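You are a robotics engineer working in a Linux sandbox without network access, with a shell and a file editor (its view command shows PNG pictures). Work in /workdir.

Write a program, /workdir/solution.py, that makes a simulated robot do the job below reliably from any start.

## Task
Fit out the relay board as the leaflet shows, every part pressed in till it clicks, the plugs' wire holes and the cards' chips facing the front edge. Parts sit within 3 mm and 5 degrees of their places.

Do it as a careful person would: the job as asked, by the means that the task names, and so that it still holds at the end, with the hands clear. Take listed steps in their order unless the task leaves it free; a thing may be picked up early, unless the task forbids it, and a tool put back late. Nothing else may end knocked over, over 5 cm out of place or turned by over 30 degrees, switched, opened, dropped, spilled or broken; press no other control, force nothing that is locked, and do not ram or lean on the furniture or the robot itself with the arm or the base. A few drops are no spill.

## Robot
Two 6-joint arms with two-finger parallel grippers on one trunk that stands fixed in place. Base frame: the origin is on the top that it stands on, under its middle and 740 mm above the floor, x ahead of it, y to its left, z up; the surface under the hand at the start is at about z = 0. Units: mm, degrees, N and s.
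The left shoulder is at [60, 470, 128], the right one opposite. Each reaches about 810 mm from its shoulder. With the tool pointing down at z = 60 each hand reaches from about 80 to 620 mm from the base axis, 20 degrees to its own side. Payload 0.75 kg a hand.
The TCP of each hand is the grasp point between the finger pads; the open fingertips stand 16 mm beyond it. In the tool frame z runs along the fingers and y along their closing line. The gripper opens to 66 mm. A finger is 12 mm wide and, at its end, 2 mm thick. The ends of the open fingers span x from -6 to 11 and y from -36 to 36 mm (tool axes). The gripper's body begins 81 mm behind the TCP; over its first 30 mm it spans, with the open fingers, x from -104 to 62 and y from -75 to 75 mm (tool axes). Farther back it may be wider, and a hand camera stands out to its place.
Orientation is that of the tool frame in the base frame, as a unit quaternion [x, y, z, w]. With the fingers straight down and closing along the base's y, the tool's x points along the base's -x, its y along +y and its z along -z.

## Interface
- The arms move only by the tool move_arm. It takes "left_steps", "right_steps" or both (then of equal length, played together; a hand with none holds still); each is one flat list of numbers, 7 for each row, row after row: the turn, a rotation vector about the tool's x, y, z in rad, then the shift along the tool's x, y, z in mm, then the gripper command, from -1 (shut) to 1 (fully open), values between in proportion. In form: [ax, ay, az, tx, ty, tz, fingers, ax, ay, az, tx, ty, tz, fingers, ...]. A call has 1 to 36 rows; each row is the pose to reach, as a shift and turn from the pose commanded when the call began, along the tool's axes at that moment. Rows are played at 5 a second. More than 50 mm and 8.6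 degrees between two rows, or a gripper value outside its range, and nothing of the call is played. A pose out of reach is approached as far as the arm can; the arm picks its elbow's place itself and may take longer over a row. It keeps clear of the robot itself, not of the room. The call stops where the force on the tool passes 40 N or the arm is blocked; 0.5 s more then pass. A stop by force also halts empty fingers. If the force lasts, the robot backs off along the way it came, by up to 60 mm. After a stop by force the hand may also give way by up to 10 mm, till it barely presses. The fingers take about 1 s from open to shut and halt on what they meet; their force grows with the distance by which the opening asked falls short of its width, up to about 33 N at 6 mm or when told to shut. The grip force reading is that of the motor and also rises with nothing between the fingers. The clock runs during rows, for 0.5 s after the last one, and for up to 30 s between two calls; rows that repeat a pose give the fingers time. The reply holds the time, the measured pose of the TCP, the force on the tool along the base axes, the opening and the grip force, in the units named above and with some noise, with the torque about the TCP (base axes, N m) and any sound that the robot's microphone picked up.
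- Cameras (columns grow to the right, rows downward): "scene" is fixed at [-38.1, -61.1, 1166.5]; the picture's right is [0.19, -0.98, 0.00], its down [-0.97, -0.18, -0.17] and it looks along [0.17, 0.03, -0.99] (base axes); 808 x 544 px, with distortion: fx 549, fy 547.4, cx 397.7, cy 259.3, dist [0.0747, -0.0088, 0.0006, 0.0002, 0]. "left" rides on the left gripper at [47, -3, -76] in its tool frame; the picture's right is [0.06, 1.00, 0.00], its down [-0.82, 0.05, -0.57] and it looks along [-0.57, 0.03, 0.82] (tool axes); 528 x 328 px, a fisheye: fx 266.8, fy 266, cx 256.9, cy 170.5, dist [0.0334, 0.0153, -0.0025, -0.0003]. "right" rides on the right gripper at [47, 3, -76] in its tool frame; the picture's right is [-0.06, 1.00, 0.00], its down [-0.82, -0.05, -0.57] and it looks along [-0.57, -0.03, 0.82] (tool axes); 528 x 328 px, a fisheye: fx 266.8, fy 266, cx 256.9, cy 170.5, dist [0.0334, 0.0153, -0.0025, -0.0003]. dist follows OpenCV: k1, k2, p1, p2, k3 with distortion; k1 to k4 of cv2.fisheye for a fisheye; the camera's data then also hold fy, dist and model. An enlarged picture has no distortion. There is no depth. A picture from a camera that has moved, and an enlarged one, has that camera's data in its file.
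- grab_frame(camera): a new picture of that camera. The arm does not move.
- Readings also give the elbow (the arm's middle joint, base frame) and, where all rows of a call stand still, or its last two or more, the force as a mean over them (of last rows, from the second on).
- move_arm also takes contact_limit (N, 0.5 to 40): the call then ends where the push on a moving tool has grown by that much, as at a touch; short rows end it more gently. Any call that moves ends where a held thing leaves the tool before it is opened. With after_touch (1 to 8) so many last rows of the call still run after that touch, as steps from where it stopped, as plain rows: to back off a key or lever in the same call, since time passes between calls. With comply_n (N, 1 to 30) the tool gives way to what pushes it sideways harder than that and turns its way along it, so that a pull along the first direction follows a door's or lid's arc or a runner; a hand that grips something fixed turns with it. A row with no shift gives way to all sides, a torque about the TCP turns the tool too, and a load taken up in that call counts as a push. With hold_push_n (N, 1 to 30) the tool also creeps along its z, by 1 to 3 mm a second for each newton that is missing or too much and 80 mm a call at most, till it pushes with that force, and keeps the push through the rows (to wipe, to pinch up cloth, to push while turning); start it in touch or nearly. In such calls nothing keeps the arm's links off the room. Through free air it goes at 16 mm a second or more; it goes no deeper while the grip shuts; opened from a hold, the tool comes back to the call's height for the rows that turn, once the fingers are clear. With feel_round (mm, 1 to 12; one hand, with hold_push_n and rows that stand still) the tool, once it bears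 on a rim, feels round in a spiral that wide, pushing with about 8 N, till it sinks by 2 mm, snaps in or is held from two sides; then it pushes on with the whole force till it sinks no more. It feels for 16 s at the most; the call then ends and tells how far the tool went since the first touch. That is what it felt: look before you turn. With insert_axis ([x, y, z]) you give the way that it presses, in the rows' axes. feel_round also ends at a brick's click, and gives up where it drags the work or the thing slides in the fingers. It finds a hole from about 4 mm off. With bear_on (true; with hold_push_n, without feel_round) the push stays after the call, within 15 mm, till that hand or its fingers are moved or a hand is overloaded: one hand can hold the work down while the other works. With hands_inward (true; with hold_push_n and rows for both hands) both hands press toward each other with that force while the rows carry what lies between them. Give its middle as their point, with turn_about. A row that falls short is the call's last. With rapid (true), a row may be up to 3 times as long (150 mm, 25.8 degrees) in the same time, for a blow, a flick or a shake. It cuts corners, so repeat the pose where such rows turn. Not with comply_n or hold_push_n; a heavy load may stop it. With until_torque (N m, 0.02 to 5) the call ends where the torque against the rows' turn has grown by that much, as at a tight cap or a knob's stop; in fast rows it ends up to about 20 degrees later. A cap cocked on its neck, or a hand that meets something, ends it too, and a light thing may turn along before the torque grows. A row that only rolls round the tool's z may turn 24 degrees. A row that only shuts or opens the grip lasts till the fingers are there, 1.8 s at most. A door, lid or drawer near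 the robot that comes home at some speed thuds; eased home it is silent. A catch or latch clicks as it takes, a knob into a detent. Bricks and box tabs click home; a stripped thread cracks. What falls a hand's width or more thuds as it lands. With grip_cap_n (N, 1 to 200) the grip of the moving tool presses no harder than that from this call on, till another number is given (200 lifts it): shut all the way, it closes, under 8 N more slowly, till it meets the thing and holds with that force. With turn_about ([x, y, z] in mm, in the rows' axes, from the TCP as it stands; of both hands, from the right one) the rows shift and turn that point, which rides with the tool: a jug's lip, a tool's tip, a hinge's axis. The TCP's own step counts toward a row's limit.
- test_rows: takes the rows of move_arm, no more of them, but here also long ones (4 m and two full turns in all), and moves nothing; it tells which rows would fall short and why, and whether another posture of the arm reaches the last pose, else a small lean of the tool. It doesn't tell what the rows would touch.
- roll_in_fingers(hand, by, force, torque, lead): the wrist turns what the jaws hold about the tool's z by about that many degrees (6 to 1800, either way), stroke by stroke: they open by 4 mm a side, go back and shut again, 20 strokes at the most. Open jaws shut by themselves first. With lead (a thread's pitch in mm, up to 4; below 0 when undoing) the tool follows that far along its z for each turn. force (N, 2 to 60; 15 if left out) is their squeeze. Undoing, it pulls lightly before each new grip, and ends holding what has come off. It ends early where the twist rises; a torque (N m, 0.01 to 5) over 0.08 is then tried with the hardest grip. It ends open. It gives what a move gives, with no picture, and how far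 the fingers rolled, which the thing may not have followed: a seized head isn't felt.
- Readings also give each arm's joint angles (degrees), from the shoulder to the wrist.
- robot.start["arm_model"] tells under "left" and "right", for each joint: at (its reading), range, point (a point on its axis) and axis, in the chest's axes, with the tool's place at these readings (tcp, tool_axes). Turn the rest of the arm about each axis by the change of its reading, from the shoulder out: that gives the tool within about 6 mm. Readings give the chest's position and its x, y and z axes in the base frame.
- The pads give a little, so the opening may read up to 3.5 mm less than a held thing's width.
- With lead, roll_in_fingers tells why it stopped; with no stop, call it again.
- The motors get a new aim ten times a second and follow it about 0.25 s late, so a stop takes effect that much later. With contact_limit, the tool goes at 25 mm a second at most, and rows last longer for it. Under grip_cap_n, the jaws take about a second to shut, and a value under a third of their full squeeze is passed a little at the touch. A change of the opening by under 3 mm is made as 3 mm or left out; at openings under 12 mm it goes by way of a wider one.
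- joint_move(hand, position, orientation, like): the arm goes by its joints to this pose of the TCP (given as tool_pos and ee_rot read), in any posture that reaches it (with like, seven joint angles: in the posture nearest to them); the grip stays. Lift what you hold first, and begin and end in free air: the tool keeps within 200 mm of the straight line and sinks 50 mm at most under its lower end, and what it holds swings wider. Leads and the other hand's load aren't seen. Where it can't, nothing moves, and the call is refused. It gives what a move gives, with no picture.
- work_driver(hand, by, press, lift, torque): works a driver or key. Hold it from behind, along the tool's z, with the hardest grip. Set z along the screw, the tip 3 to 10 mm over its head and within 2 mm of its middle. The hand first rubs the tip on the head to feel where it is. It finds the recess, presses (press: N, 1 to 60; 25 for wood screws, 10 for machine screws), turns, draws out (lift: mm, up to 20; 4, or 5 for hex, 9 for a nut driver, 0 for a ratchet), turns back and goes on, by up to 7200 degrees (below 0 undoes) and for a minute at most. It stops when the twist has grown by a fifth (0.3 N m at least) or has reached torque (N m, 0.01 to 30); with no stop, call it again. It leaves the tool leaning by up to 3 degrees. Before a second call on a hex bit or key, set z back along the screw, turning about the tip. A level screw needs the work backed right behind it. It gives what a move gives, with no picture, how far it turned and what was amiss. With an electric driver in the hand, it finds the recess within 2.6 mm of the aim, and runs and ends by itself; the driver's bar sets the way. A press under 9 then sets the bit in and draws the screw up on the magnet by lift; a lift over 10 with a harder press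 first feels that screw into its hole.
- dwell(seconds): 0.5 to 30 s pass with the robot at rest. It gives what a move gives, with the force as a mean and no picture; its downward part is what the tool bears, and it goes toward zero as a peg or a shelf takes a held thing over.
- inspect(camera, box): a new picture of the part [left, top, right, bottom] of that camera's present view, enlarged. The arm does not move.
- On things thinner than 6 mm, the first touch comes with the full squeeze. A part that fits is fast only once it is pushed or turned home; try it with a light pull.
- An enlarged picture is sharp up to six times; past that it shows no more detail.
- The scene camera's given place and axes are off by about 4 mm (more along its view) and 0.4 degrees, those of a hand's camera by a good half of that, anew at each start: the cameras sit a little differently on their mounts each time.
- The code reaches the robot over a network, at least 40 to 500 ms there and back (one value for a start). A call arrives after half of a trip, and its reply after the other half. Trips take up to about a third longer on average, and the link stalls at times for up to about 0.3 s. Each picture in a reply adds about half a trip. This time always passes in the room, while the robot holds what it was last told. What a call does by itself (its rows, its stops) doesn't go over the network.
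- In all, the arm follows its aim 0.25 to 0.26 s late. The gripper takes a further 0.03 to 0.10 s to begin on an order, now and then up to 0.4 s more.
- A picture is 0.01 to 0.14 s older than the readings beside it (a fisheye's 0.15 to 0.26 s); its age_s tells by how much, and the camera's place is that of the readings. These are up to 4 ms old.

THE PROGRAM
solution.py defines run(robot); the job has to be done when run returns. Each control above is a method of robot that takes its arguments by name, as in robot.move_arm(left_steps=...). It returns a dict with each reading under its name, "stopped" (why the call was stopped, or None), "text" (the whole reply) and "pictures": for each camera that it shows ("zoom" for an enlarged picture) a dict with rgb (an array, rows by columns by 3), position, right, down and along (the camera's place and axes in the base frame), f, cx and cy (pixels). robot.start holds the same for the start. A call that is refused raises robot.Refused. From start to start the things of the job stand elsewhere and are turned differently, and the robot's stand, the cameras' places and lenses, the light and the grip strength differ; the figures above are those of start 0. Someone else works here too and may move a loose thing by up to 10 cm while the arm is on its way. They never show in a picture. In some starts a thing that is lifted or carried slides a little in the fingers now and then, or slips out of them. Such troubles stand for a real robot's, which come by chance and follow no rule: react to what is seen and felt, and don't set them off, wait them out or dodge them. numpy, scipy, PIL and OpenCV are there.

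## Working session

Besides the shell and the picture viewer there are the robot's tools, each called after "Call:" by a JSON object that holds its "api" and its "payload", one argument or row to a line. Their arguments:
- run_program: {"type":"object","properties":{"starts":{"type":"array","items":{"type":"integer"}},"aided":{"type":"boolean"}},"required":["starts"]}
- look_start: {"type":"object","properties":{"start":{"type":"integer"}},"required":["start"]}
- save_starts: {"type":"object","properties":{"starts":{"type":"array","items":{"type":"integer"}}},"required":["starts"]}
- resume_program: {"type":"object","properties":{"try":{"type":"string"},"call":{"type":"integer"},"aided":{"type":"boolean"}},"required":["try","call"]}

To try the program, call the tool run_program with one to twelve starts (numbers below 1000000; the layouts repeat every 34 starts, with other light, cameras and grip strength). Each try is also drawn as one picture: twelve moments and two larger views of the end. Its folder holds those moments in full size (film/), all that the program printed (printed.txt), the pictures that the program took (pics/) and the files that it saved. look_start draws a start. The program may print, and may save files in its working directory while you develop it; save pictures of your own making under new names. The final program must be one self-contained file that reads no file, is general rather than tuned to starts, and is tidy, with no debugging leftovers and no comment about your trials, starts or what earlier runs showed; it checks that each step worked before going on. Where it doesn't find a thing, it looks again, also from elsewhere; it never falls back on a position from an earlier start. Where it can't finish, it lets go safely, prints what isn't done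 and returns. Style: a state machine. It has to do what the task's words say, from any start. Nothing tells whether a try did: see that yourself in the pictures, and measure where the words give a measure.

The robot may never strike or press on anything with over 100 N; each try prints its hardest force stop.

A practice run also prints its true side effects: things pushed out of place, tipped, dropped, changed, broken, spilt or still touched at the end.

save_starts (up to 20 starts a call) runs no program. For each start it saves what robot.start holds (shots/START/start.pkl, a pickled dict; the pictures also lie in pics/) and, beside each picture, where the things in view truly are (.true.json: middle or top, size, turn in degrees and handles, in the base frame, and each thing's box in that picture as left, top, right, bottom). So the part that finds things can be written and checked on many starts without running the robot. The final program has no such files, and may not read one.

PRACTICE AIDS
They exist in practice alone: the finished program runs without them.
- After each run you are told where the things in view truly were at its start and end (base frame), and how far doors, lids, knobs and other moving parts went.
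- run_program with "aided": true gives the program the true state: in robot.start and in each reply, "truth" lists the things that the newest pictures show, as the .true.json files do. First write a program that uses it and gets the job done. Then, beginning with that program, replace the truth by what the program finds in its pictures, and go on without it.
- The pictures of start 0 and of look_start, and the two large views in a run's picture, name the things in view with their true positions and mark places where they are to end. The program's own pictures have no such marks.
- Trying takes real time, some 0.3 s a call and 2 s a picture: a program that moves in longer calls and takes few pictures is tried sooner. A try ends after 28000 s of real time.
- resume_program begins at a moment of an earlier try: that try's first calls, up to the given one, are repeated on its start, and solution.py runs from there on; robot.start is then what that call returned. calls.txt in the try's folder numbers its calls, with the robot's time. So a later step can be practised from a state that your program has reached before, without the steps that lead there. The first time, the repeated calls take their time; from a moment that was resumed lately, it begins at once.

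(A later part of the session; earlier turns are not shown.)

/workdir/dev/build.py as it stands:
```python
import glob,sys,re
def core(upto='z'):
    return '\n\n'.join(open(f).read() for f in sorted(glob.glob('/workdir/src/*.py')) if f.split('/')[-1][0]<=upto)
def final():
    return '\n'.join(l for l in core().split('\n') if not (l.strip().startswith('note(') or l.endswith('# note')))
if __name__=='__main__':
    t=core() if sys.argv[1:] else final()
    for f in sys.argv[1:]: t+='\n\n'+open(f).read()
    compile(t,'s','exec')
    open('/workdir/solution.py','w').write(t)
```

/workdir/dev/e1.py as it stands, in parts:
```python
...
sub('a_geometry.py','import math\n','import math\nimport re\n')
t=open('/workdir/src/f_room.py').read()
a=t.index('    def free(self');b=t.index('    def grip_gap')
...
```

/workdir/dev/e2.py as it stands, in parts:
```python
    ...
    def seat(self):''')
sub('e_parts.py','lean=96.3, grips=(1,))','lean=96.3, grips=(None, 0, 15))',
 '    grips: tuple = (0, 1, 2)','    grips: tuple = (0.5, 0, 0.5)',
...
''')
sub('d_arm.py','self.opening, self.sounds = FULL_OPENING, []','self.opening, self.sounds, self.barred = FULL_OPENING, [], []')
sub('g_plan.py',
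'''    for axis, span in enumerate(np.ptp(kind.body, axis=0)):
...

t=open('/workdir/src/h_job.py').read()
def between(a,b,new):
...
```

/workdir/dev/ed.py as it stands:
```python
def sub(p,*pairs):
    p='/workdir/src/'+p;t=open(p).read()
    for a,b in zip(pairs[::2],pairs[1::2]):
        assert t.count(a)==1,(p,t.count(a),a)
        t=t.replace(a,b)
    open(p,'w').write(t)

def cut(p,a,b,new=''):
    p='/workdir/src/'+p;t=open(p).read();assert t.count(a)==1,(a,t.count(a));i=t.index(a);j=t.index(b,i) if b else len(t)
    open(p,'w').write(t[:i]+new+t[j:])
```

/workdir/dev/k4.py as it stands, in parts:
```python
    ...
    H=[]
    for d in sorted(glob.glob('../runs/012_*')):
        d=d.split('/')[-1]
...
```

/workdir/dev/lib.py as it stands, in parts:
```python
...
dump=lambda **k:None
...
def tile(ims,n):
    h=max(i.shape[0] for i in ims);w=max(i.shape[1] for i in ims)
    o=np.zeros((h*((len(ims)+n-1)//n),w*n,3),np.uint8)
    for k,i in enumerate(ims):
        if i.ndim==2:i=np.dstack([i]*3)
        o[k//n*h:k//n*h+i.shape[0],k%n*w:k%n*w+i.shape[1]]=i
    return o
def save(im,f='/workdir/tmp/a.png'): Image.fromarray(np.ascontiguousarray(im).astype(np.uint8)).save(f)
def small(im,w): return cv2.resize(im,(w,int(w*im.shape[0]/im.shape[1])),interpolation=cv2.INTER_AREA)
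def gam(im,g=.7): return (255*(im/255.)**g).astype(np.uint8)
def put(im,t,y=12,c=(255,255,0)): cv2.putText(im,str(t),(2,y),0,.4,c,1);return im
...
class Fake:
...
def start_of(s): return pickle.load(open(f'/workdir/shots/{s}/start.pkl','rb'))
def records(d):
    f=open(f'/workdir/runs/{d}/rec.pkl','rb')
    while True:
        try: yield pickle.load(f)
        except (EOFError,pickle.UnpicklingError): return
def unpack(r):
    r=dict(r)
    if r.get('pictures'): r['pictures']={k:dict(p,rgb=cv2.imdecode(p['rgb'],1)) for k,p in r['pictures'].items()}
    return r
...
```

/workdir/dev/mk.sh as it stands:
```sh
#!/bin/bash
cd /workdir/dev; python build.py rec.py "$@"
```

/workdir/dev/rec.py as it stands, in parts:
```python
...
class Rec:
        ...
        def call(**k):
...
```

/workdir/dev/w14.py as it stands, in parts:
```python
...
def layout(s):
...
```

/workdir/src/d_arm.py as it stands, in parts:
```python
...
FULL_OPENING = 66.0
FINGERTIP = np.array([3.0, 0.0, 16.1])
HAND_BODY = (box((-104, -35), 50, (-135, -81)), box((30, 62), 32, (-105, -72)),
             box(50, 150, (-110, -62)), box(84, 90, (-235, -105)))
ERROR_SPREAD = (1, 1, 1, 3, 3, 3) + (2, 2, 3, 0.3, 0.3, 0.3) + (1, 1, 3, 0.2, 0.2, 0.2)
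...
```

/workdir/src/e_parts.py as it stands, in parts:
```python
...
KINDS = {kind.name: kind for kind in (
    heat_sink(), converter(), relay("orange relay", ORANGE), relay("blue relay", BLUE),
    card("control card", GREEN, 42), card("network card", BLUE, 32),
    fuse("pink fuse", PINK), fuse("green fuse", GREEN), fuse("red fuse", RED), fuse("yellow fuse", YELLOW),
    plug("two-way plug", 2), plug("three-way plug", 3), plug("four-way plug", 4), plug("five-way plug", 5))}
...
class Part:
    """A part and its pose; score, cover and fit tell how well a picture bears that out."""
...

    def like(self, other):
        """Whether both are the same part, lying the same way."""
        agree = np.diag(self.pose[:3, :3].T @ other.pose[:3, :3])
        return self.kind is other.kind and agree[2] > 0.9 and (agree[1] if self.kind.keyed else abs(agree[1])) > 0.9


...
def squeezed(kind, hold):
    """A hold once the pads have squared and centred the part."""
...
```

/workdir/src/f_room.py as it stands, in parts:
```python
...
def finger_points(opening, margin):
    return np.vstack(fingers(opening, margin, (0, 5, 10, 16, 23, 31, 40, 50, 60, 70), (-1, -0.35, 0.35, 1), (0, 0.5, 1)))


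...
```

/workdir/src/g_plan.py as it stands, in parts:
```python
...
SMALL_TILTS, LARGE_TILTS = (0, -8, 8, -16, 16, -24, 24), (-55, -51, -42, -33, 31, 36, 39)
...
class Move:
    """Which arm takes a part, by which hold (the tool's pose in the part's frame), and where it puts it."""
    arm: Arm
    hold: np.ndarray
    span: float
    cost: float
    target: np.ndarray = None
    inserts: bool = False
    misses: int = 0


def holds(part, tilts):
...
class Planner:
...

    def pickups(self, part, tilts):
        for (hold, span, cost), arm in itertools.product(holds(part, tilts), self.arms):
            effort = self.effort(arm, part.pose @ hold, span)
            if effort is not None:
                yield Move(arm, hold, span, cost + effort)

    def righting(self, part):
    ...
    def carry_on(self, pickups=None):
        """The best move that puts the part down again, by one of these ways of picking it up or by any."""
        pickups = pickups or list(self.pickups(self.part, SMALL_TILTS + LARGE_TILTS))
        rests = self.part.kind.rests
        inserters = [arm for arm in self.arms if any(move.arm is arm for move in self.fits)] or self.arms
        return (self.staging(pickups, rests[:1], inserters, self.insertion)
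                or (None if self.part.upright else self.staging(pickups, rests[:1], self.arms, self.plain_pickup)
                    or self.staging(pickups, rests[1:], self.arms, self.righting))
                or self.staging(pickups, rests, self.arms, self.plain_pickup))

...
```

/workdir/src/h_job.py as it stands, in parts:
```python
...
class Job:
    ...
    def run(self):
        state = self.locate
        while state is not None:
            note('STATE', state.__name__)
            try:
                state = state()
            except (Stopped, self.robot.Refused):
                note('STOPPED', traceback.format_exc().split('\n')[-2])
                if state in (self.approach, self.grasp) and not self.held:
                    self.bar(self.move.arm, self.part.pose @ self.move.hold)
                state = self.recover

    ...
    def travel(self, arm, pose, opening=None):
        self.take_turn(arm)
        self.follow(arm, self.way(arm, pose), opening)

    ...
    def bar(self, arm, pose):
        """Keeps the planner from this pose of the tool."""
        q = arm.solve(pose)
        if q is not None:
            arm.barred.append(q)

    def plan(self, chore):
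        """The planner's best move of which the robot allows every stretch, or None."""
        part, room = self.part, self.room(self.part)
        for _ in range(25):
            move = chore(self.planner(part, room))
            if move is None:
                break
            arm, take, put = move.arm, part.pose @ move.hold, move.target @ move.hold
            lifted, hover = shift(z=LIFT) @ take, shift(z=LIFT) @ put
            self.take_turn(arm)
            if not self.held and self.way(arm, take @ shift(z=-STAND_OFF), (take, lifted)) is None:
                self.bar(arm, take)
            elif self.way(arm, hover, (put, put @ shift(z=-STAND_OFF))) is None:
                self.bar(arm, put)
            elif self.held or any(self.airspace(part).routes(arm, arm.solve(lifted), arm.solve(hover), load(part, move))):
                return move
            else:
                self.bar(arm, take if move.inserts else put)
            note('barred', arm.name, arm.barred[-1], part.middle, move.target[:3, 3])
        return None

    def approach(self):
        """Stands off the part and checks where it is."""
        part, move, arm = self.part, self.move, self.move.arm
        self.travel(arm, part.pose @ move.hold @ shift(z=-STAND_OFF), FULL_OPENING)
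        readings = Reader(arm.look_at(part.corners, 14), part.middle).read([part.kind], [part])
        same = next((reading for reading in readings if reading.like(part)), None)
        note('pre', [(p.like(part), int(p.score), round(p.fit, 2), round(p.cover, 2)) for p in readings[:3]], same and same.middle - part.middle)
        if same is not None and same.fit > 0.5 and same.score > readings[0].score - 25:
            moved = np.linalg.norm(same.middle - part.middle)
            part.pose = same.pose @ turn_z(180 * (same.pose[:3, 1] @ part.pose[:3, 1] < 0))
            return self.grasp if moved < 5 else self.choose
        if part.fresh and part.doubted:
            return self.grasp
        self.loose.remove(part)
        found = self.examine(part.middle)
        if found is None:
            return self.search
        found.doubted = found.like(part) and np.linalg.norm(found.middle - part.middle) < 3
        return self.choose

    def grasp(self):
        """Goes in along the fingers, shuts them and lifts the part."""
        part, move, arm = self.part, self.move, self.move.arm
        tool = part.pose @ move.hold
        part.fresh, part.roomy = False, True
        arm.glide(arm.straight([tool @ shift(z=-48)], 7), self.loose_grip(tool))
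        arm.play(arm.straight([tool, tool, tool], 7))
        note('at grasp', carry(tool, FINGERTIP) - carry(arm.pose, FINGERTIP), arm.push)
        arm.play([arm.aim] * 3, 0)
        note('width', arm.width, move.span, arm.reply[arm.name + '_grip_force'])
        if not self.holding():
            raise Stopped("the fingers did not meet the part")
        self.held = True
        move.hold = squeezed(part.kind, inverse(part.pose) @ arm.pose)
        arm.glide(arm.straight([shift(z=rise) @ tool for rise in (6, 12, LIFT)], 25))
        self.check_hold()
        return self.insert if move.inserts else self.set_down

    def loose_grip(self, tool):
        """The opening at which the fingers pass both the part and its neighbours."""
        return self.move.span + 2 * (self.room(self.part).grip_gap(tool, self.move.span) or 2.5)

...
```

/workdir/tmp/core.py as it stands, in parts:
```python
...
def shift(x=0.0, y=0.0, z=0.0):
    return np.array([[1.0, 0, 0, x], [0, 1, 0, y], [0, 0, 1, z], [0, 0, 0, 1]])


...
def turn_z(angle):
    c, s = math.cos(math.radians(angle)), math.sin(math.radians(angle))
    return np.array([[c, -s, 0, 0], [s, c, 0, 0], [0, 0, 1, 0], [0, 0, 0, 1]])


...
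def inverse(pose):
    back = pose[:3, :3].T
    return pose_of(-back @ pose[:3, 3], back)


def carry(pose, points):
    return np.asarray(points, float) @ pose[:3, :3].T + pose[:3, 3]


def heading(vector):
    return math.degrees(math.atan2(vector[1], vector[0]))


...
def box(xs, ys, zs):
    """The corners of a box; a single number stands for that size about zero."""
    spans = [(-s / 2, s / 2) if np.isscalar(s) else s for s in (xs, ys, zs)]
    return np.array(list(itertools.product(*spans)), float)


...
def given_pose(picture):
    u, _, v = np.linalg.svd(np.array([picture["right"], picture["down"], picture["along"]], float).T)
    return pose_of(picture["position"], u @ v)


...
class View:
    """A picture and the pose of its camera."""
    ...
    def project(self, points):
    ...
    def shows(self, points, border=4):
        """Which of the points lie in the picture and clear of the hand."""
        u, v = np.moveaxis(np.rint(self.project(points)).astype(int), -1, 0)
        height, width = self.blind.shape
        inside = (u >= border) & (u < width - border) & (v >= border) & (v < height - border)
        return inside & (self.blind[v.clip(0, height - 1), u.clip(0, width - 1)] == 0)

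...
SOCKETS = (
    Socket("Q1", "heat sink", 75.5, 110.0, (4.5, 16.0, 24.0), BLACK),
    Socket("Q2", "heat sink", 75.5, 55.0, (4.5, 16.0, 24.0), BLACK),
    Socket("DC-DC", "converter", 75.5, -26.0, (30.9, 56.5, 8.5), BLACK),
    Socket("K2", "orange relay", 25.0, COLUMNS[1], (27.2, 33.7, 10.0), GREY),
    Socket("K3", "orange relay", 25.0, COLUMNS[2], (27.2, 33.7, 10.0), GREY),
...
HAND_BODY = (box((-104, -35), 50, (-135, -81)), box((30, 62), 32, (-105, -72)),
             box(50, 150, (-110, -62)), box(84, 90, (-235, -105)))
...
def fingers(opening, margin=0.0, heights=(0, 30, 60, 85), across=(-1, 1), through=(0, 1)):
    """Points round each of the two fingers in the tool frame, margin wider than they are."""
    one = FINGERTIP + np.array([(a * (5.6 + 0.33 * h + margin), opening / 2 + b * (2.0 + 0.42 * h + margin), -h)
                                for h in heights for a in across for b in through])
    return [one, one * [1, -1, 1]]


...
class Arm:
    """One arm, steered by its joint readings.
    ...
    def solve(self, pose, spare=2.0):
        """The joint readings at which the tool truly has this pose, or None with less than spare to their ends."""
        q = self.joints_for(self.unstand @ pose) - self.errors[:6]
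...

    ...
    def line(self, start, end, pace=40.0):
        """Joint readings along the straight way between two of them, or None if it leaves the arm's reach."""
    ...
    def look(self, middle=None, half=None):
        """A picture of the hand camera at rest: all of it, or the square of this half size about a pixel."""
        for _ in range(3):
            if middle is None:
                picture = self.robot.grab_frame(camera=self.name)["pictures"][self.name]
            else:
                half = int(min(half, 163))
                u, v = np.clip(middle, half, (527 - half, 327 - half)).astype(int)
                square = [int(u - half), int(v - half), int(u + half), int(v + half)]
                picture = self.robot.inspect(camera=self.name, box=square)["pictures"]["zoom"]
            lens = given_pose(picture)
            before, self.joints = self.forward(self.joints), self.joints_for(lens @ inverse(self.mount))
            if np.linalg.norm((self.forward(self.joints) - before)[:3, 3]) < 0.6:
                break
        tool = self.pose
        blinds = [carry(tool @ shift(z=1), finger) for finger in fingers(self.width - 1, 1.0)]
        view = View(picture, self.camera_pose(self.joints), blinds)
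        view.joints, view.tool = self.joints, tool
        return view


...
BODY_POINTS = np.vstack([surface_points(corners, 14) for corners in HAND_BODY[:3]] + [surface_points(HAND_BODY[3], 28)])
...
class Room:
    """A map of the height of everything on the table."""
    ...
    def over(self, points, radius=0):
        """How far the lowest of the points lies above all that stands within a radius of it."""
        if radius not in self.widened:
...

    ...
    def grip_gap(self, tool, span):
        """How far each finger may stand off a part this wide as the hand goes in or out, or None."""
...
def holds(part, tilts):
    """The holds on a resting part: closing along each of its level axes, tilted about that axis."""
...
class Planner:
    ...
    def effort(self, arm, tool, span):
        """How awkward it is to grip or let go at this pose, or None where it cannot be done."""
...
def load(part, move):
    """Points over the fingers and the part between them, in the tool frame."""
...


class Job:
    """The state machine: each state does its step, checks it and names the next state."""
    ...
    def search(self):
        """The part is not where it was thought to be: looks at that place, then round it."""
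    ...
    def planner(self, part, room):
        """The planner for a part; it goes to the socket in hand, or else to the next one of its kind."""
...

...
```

View /workdir/tmp/a.png

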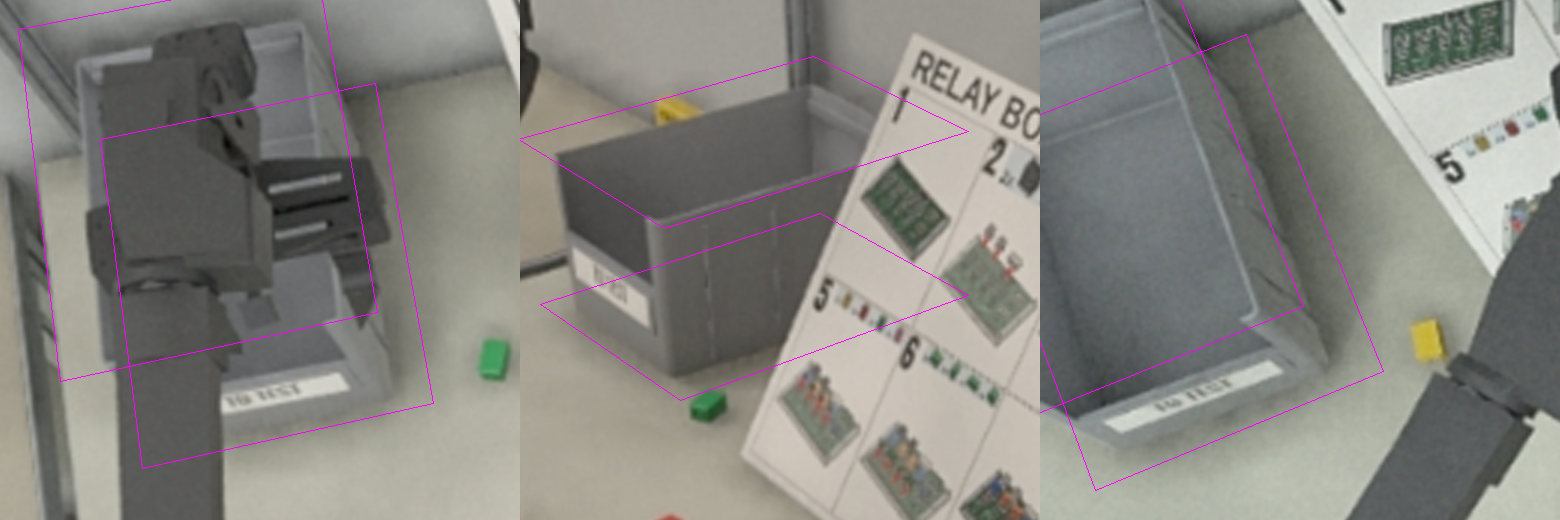

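```bash
cd /workdir/dev; cat > k7.py <<'E'
from lib import *
if not os.path.exists('../tmp/binviews.pkl'):
  out=[]
  for d in sorted(glob.glob('../runs/012_*')):
    d=d.split('/')[-1];board=None;got=[]
    for e in records(d):
        if e['kind']=='call':call=e
        if e['kind']=='board':board=e['board']
        if e['kind']=='view' and board is not None and call['name']=='grab_frame' and e['h']=='left':
            p=list(unpack(call['r'])['pictures'].values())[0];v=View(p,e['pose'],[carry(e['tool'],f) for f in fingers(66,2.)])
            P=carry(board,[(190,425,-24),(190,425,96),(260,425,96),(190,470,-24)])
            if v.shows(P,15).all() and carry(inverse(v.pose),P)[:,2].min()>50:got.append((np.linalg.norm(v.pose[:3,3]-P[0]),d,board,p,e['pose']))
        if e.get('n',0)>450:break
    out+=sorted(got,key=lambda g:g[0])[:2]
  pickle.dump(out,open('../tmp/binviews.pkl','wb'))
ims=[]
x0,y0,zt=map(float,sys.argv[1:4])
for _,d,board,p,pose in pickle.load(open('../tmp/binviews.pkl','rb')):
    v=View(p,pose);im=cv2.resize(gam(v.rgb),None,fx=2,fy=2,interpolation=cv2.INTER_CUBIC)
    for a,b in (((x0,y0,-24),(x0,y0+150,-24)),((x0,y0,-24),(x0+230,y0,-24)),((x0,y0,-24),(x0,y0,zt)),((x0,y0,zt),(x0+230,y0,zt)),((x0,y0,zt),(x0,y0+150,zt))):
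        cv2.polylines(im,[(v.project(carry(board,np.linspace(a,b,20)))*2+.5).astype(np.int32)],False,(255,0,255))
    u=(v.project(carry(board,(x0+20,y0+20,40)))*2).astype(int);x=np.clip(u[0]-190,0,1056-380);y=np.clip(u[1]-190,0,656-380)
    ims.append(put(im[y:y+380,x:x+380].copy(),d))
save(tile(ims,4))
E
python k7.py 190 425 96
```

```text
(no output)
```

View /workdir/tmp/a.png

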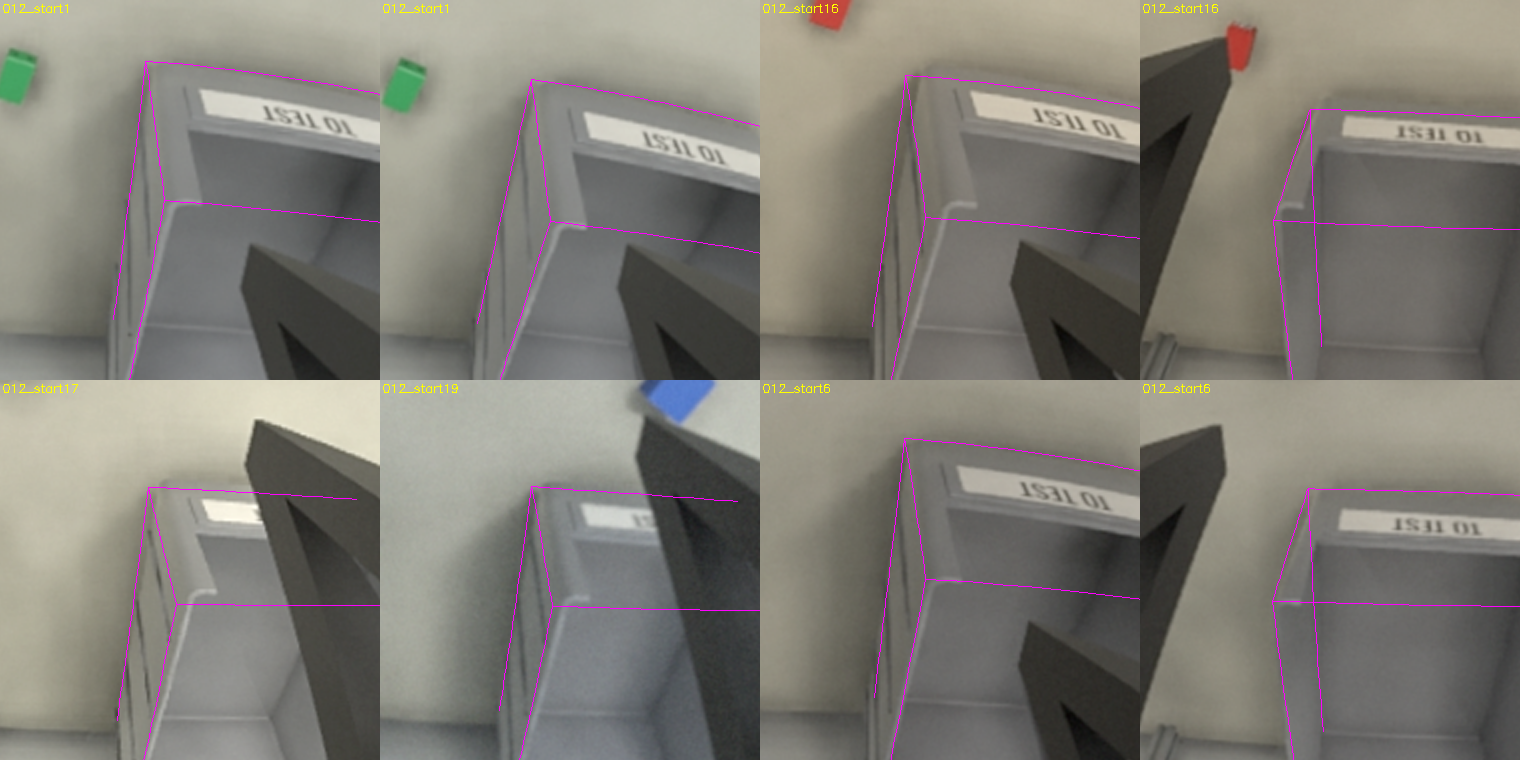

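```bash
cd /workdir/dev; sed -i 's/^BIN = .*/BIN = box((182, 440), (421, 600), (0, 98))/' ../src/c_board.py; python w14.py 1 13 & python w14.py 27 21; wait
```

```text
27 14s llL R L8 L24 L lR R rrR lL llL llL16 llL24 R8 rR R R  [0, 0]
21 11s rrR16 R L8 lL24 L lR rR R llL llL lL16 llL24 R24 rR R rR  [0, 0]
1 17s llL R L lL lL lL16 R rR lL NONE llL llL8 llL rrR R R  [0, 0]
13 11s llL L L L L lL R R llL NONE llL llL L24 rR24 rR16 R  [0, 0]
```

```bash
cd /workdir/dev; cat > k8.py <<'E'
from w14 import *
for s in (1,13):
    job=layout(s);p=next(q for q in job.loose if q.kind.name=='green fuse');job.socket=SOCKETS[10]
    T=json.load(open(f'../shots/{s}/pics/000_scene.true.json'));T=T if isinstance(T,list) else T['things']
    print(s,p.middle,job.board[:2,3],carry(inverse(job.board),job.leaflet[:3,3]),heading(job.leaflet[:,0]))
    room=Room(job.furniture.heights);P=job.planner(p,room);a=job.arms[0]
    tl=(-55,-42,-33,-24,-16,0,16,24,31,39,46,52)
    for (hold,span,cost),t in zip(holds(p,tl),itertools.cycle(tl)):
        tool=p.pose@hold;q=a.solve(tool,5)
        if q is None:continue
        print(round(span),t,tool[:3,2],'body',round(room.over(carry(tool,BODY_POINTS),8)),round(room.over(carry(tool,BODY_POINTS),0)),'gap',room.grip_gap(tool,span),P.effort(a,tool,span))
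E
python k8.py
```

```text
1 [500.   359.     6.55] [306. -12.] [155.  72. -24.] 0.0
16 -24 [ 0.38 -0.14 -0.91] body -50 -50 gap None None
16 -16 [ 0.26 -0.09 -0.96] body -49 -46 gap None None
16 0 [ 0. -0. -1.] body -42 -42 gap None None
16 16 [-0.26  0.09 -0.96] body -185 -51 gap None None
16 24 [-0.38  0.14 -0.91] body -229 -85 gap None None
16 31 [-0.48  0.18 -0.86] body -258 -223 gap None None
27 -55 [-0.28 -0.77 -0.57] body -113 -113 gap None None
27 -42 [-0.23 -0.63 -0.74] body -90 -90 gap None None
27 -33 [-0.19 -0.51 -0.84] body -75 -75 gap None None
27 -24 [-0.14 -0.38 -0.91] body -61 -61 gap None None
27 -16 [-0.09 -0.26 -0.96] body -50 -50 gap None None
27 0 [-0. -0. -1.] body -32 -32 gap None None
27 16 [ 0.09  0.26 -0.96] body -105 -61 gap None None
27 24 [ 0.14  0.38 -0.91] body -112 -91 gap None None
27 31 [ 0.18  0.48 -0.86] body -123 -109 gap None None
27 39 [ 0.22  0.59 -0.78] body -128 -118 gap None None
27 46 [ 0.25  0.68 -0.69] body -137 -117 gap None None
27 52 [ 0.27  0.74 -0.62] body -134 -124 gap None None
27 -55 [ 0.28  0.77 -0.57] body -143 -123 gap None None
27 -42 [ 0.23  0.63 -0.74] body -130 -117 gap None None
27 -33 [ 0.19  0.51 -0.84] body -118 -108 gap None None
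27 -24 [ 0.14  0.38 -0.91] body -120 -78 gap None None
27 -16 [ 0.09  0.26 -0.96] body -81 -5 gap None None
27 0 [ 0.  0. -1.] body -23 -23 gap None None
27 16 [-0.09 -0.26 -0.96] body -55 -55 gap None None
27 24 [-0.14 -0.38 -0.91] body -73 -73 gap None None
27 31 [-0.18 -0.48 -0.86] body -89 -89 gap None None
27 39 [-0.22 -0.59 -0.78] body -108 -108 gap None None
27 46 [-0.25 -0.68 -0.69] body -125 -125 gap None None
27 52 [-0.27 -0.74 -0.62] body -140 -140 gap None None
13 [484.   475.     6.55] [303. 105.] [140.73  99.72 -24.  ] -3.0000000000000004
16 -42 [ 0.62  0.26 -0.74] body -1 10 gap None None
16 -33 [ 0.5   0.21 -0.84] body -18 -8 gap None None
16 -24 [ 0.37  0.16 -0.91] body -38 -27 gap None None
16 -16 [ 0.25  0.11 -0.96] body -59 -38 gap None None
16 0 [ 0.  0. -1.] body -97 -86 gap None None
16 16 [-0.25 -0.11 -0.96] body -127 -92 gap None None
16 24 [-0.37 -0.16 -0.91] body -128 -92 gap None None
16 31 [-0.47 -0.2  -0.86] body -134 -90 gap None None
16 39 [-0.58 -0.25 -0.78] body -144 -108 gap None None
16 -42 [-0.62 -0.26 -0.74] body -132 -103 gap None None
16 -33 [-0.5  -0.21 -0.84] body -142 -104 gap None None
16 -24 [-0.37 -0.16 -0.91] body -131 -105 gap None None
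16 -16 [-0.25 -0.11 -0.96] body -125 -90 gap None None
16 0 [-0. -0. -1.] body -86 -76 gap None None
16 16 [ 0.25  0.11 -0.96] body -50 -30 gap None None
16 24 [ 0.37  0.16 -0.91] body -30 -19 gap None None
16 31 [ 0.47  0.2  -0.86] body -21 0 gap None None
16 39 [ 0.58  0.25 -0.78] body -3 7 gap None None
16 46 [ 0.66  0.28 -0.69] body -3 -3 gap None None
27 -55 [ 0.32 -0.75 -0.57] body -89 -89 gap None None
27 -42 [ 0.26 -0.62 -0.74] body -73 -73 gap None None
27 -33 [ 0.21 -0.5  -0.84] body -63 -63 gap None None
27 -24 [ 0.16 -0.37 -0.91] body -55 -55 gap None None
27 -16 [ 0.11 -0.25 -0.96] body -50 -49 gap None None
27 0 [ 0. -0. -1.] body -88 -78 gap None None
27 16 [-0.11  0.25 -0.96] body -140 -130 gap None None
27 24 [-0.16  0.37 -0.91] body -169 -148 gap None None
27 31 [-0.2   0.47 -0.86] body -185 -175 gap None None
27 39 [-0.25  0.58 -0.78] body -205 -194 gap None None
27 46 [-0.28  0.66 -0.69] body -224 -211 gap None None
27 52 [-0.31  0.73 -0.62] body -241 -224 gap None None
27 -55 [-0.32  0.75 -0.57] body -216 -199 gap None None
27 -42 [-0.26  0.62 -0.74] body -185 -165 gap None None
27 -33 [-0.21  0.5  -0.84] body -140 -112 gap None None
27 -24 [-0.16  0.37 -0.91] body -109 -98 gap None None
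27 -16 [-0.11  0.25 -0.96] body -84 -74 gap None None
27 0 [-0.  0. -1.] body -45 -42 gap None None
27 16 [ 0.11 -0.25 -0.96] body -51 -51 gap None None
27 24 [ 0.16 -0.37 -0.91] body -58 -58 gap None None
27 31 [ 0.2  -0.47 -0.86] body -65 -65 gap None None
27 39 [ 0.25 -0.58 -0.78] body -73 -73 gap None None
27 46 [ 0.28 -0.66 -0.69] body -82 -82 gap None None
27 52 [ 0.31 -0.73 -0.62] body -90 -90 gap None None
```

```bash
cd /workdir/dev; head -c 900 ../shots/13/pics/000_scene.true.json; echo; python - <<'E'
from w14 import *
for d in sorted(glob.glob('../runs/0*_start*')):
    if not os.path.exists(d+'/log.txt'):continue
    L=[l for l in open(d+'/log.txt') if re.search(r'\] (right|left) \d+ \d\.\d\d \[',l)]
    s=int(d.split('start')[1])
    if L and s<34 and d.split('/')[-1][:3] in('008','012'):
        b=pickle.load(open(f'../tmp/lay{s}.pkl','rb'))[0]
        print(d[8:],b[:2,3],round(heading(b[:,0])),re.findall(r'\[([^\]]*)\]',L[-1])[1])
E
```

```text
{"time_s": 0.0, "things": [{"name": "blue relay", "centre": [242.0, 356.0, 17.0], "size": [28.0, 21.0, 34.0], "yaw": -80.0, "tilt": 0, "foot_top_z": [0.0, 34.0], "box": [231, 192, 252, 218]}, {"name": "orange relay", "centre": [220.0, 415.0, 17.0], "size": [28.0, 21.0, 34.0], "yaw": -113.0, "tilt": 0, "foot_top_z": [0.0, 34.0], "box": [208, 184, 223, 208]}, {"name": "orange relay", "centre": [282.0, 425.0, 17.0], "size": [28.0, 21.0, 34.0], "yaw": -70.0, "tilt": 0, "foot_top_z": [0.0, 34.0], "box": [231, 171, 252, 195]}, {"name": "blue relay", "centre": [289.0, 489.0, 11.0], "size": [28.0, 21.0, 34.0], "yaw": 49.0, "tilt": 90, "foot_top_z": [0.0, 21.0], "box": [219, 163, 240, 180]}, {"name": "pink fuse", "centre": [206.0, 486.0, 7.0], "size": [16.0, 13.0, 27.0], "yaw": -72.0, "tilt": 90, "foot_top_z": [0.0, 13.0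], "box": [184, 181, 200, 195]}, {"name": "green fuse", "centre": [484.0, 475
012_start1 [306. -12.] 0 300.03   4.47
012_start16 [303.  -6.] 0 311.29   4.89
012_start17 [315. 105.] 0 308.62 102.37
012_start19 [303.  99.] 0 310.3   98.76
012_start21 [312. -96.] 0 305.88 -99.55
012_start24 [309. -99.] 0  317.57 -107.64
012_start3 [303. -99.] 0 307.91 -97.57
012_start6 [306.   0.] 0 304.8    3.39
```

```bash
cd /workdir/dev; python - <<'E'
from lib import *
ims=[]
for s in (13,5,9,20,26,30,2,7):
    st=start_of(s);p=st['pictures']['scene'];v=View(p,given_pose(p));im=cv2.resize(gam(v.rgb,.55),None,fx=4,fy=4,interpolation=cv2.INTER_CUBIC)
    for h in('left','right'):
        a=Arm(Fake(st),h);T=a.read_pose
        if not v.shows(carry(T,[(0,0,-80)]),50).all():continue
        o=im.copy()
        for B in HAND_BODY:
            P=carry(T,B)
            for i,j in itertools.combinations(range(8),2):
                if (B[i]!=B[j]).sum()==1:cv2.line(o,tuple((v.project(P[i])*4+1.5).astype(int)),tuple((v.project(P[j])*4+1.5).astype(int)),(255,0,255))
        u=(v.project(carry(T,(0,0,-90)))*4).astype(int);x=np.clip(u[0]-300,0,3232-600);y=np.clip(u[1]-300,0,2176-600)
        ims.append(put(small(o[y:y+600,x:x+600],390),f'{s} {h}'))
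save(tile(ims[:12],4))
E
```

```text
(no output)
```

View /workdir/tmp/a.png

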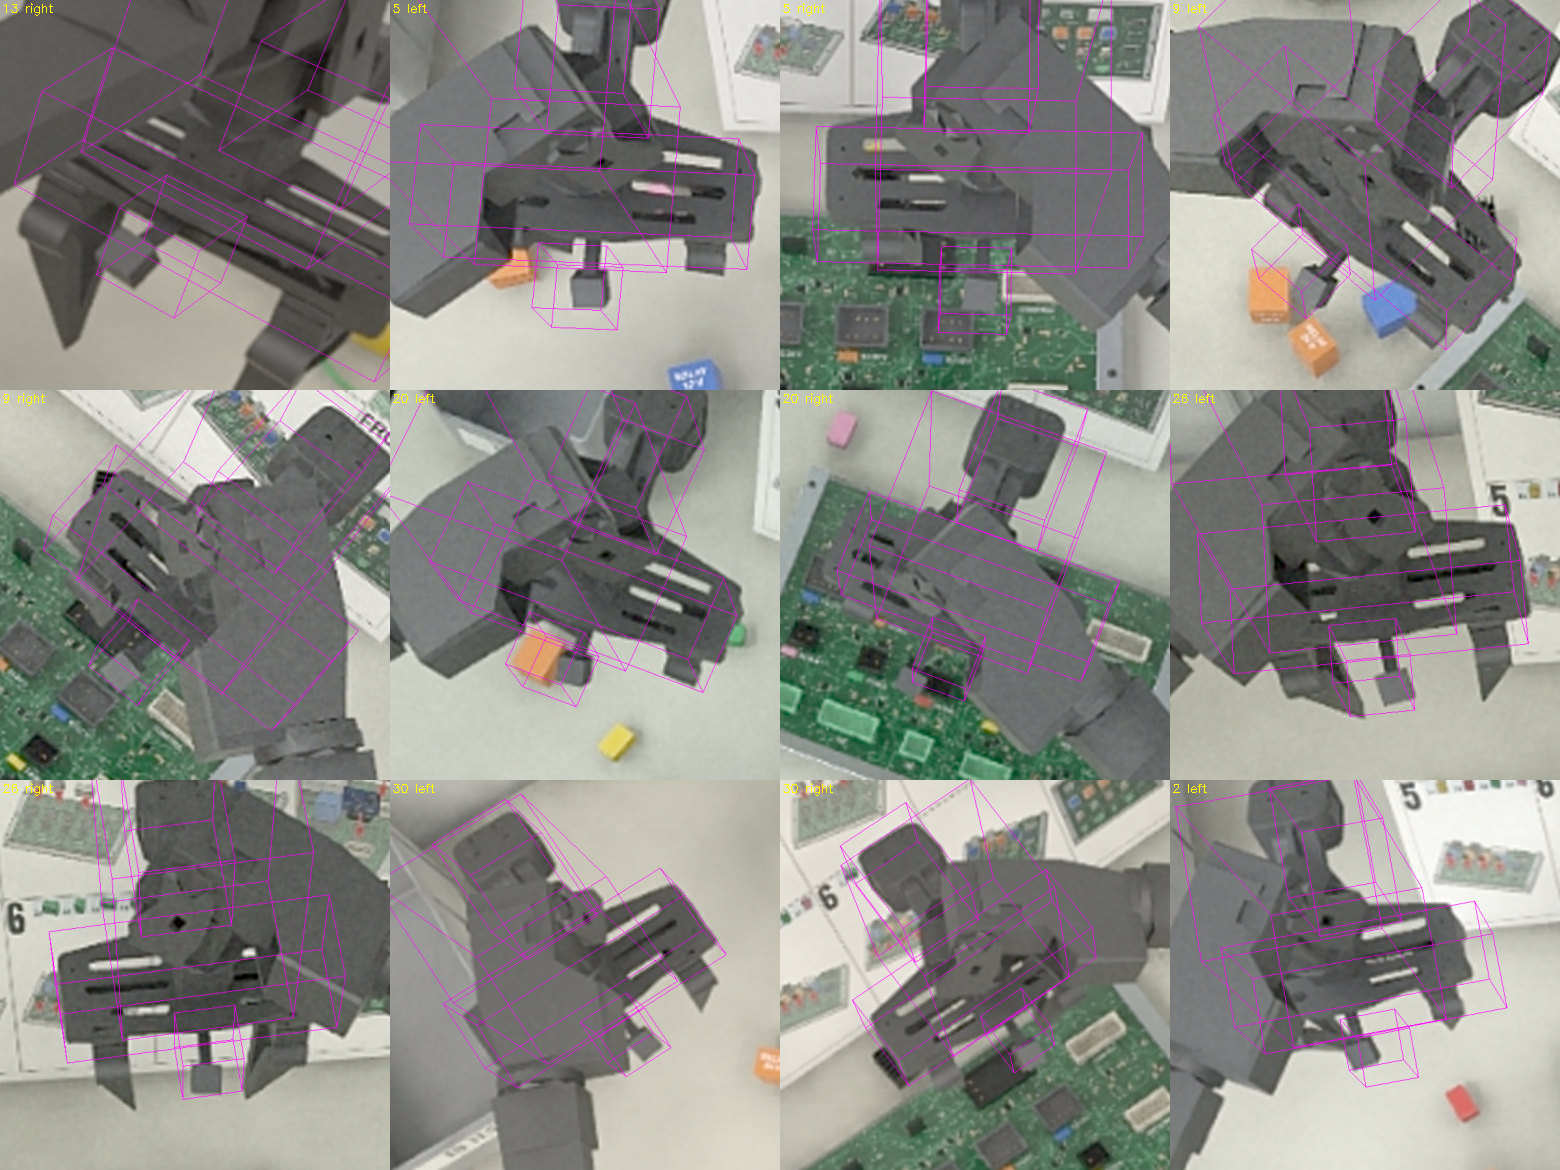

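```bash
cd /workdir/dev; python - <<'E'
from ed import *
sub('d_arm.py','''box((30, 62), 32, (-105, -72)),
             box(50, 150, (-110, -62)),''','''box((25, 60), 20, (-95, -68)),
             box(50, 150, (-110, -76)),''')
sub('f_room.py','(0, 5, 10, 16, 23, 31, 40, 50, 60, 70)','(0, 5, 10, 16, 23, 31, 40, 50, 61, 72, 84)')
sub('g_plan.py','''    """Which arm takes a part, by which hold (the tool's pose in the part's frame), and where it puts it."""''',
'''    """Which arm takes a part, by which hold (the tool's pose in the part's frame), and where it puts it.

    With a twist the hand meets the part askew by that angle, and the pads turn it as they shut."""''',
'''    misses: int = 0

''','''    twist: float = 0.0
    misses: int = 0

    def take(self, part):
        """The tool's pose as it grips the part."""
        return part.turned(self.twist).pose @ self.hold

    @property
    def breadth(self):
        """How much room the part needs between the open fingers."""
        twist = math.radians(self.twist)
        return self.span / math.cos(twist) + 20 * abs(math.tan(twist))

''',
'''    def pickups(self, part, tilts):
        for (hold, span, cost), arm in itertools.product(holds(part, tilts), self.arms):
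            effort = self.effort(arm, part.pose @ hold, span)
            if effort is not None:
                yield Move(arm, hold, span, cost + effort)
''','''    def pickups(self, part, tilts, twists=(0,)):
        for twist, arm in itertools.product(twists, self.arms):
            for hold, span, cost in holds(part, tilts):
                move = Move(arm, hold, span, cost + abs(twist) / 5, twist=twist)
                effort = self.effort(arm, move.take(part), move.breadth) if move.breadth < FULL_OPENING - 6 else None
                if effort is not None:
                    yield replace(move, cost=move.cost + effort)
''',
'''        pickups = pickups or list(self.pickups(self.part, SMALL_TILTS + LARGE_TILTS))
''','''        for twists in ((0,), (-12, 12, -24, 24, -35, 35)):
            pickups = pickups or list(self.pickups(self.part, SMALL_TILTS + LARGE_TILTS, twists))
''')
sub('e_parts.py','''    def like(self, other):''','''    def turned(self, angle):
        return Part(self.kind, shift(*self.middle) @ turn_z(angle) @ shift(*-self.middle) @ self.pose)

    def like(self, other):''')
sub('h_job.py','self.bar(self.move.arm, self.part.pose @ self.move.hold)','self.bar(self.move.arm, self.move.take(self.part))',
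'move.arm, part.pose @ move.hold, move.target @ move.hold','move.arm, move.take(part), move.target @ move.hold',
'self.travel(arm, part.pose @ move.hold @ shift','self.travel(arm, move.take(part) @ shift',
'        tool = part.pose @ move.hold\n','        tool = move.take(part)\n',
'''        move.hold = squeezed(part.kind, inverse(part.pose) @ arm.pose)
''','''        move.hold, move.twist = squeezed(part.kind, inverse(part.turned(move.twist).pose) @ arm.pose), 0
''',
'''        return self.move.span + 2 * (self.room(self.part).grip_gap(tool, self.move.span) or 2.5)''','''        return self.move.breadth + 2 * (self.room(self.part).grip_gap(tool, self.move.breadth) or 2.5)''')
E
cat > k9.py <<'E'
from w14 import *
rng=np.random.default_rng(0)
for s in (1,13,27):
    job=layout(s);job.socket=SOCKETS[10];room=Room(job.furniture.heights);k=KINDS['green fuse']
    for x,y in ((190,360),(180,372),(200,330),(150,400),(220,360)):
        o=''
        for yaw in range(0,180,15):
            p=Part(k,shift(*carry(job.board,(x,y,0))[:2])@turn_z(yaw)@k.rests[1]);P=job.planner(p,room)
            o+='0' if next(P.pickups(p,SMALL_TILTS+LARGE_TILTS),None) else 't' if next(P.pickups(p,SMALL_TILTS+LARGE_TILTS,(-12,12,-24,24,-35,35)),None) else '.'
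        print(s,x,y,o,carry(inverse(job.board),job.leaflet[:3,3]))
E
python k9.py &  python w14.py 1 13 27; wait
```

```text
1 190 360 t00tttt00ttt [155.  72. -24.]
1 180 372 000ttt000ttt [155.  72. -24.]
1 200 330 0........... [155.  72. -24.]
1 150 400 000000000000 [155.  72. -24.]
1 220 360 t.ttttt.tttt [155.  72. -24.]
13 190 360 ........t... [140.73  99.72 -24.  ]
13 180 372 000t0t000t0t [140.73  99.72 -24.  ]
13 200 330 ............ [140.73  99.72 -24.  ]
13 150 400 t00000t00000 [140.73  99.72 -24.  ]
13 220 360 ............ [140.73  99.72 -24.  ]
27 190 360 000ttt00t.tt [182.48  99.99 -24.  ]
27 180 372 0000tt0000tt [182.48  99.99 -24.  ]
27 200 330 ............ [182.48  99.99 -24.  ]
27 150 400 000000000000 [182.48  99.99 -24.  ]
27 220 360 0........... [182.48  99.99 -24.  ]
1 18s (green fuse)l*llL R L lL lL lL16 R rR lL lL llL llL8 llL rrR R R  [0, 0]
13 17s llL L L L L lL R R llL llL llL llL L24 rR24 rR16 R  [0, 0]
27 14s lL R L8 L24 L lR R rrR lL llL llL16 llL24 R8 rR R R  [0, 0]
```

```bash
cd /workdir/dev; cat > exp.py <<'E'
SUBSETS={16:'Q1 Q2 DC-DC K2',24:'DC-DC K2 F4 X1',6:'Q1 K1 CONTROL F1 X2 X4',1:'DC-DC F2 X3 F4'}
POKES={6:'Q1 K1 CONTROL F1',1:'DC-DC X3 F4'}
_press=Job.press
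def press(self):
    if self.socket.name in POKES.get(_start,'').split() and self.tries[self.socket.name]<4 and not self.move.arm.latched: return self.release
    return _press(self)
Job.press=press
E
./mk.sh exp.py
```

```text
(no output)
```

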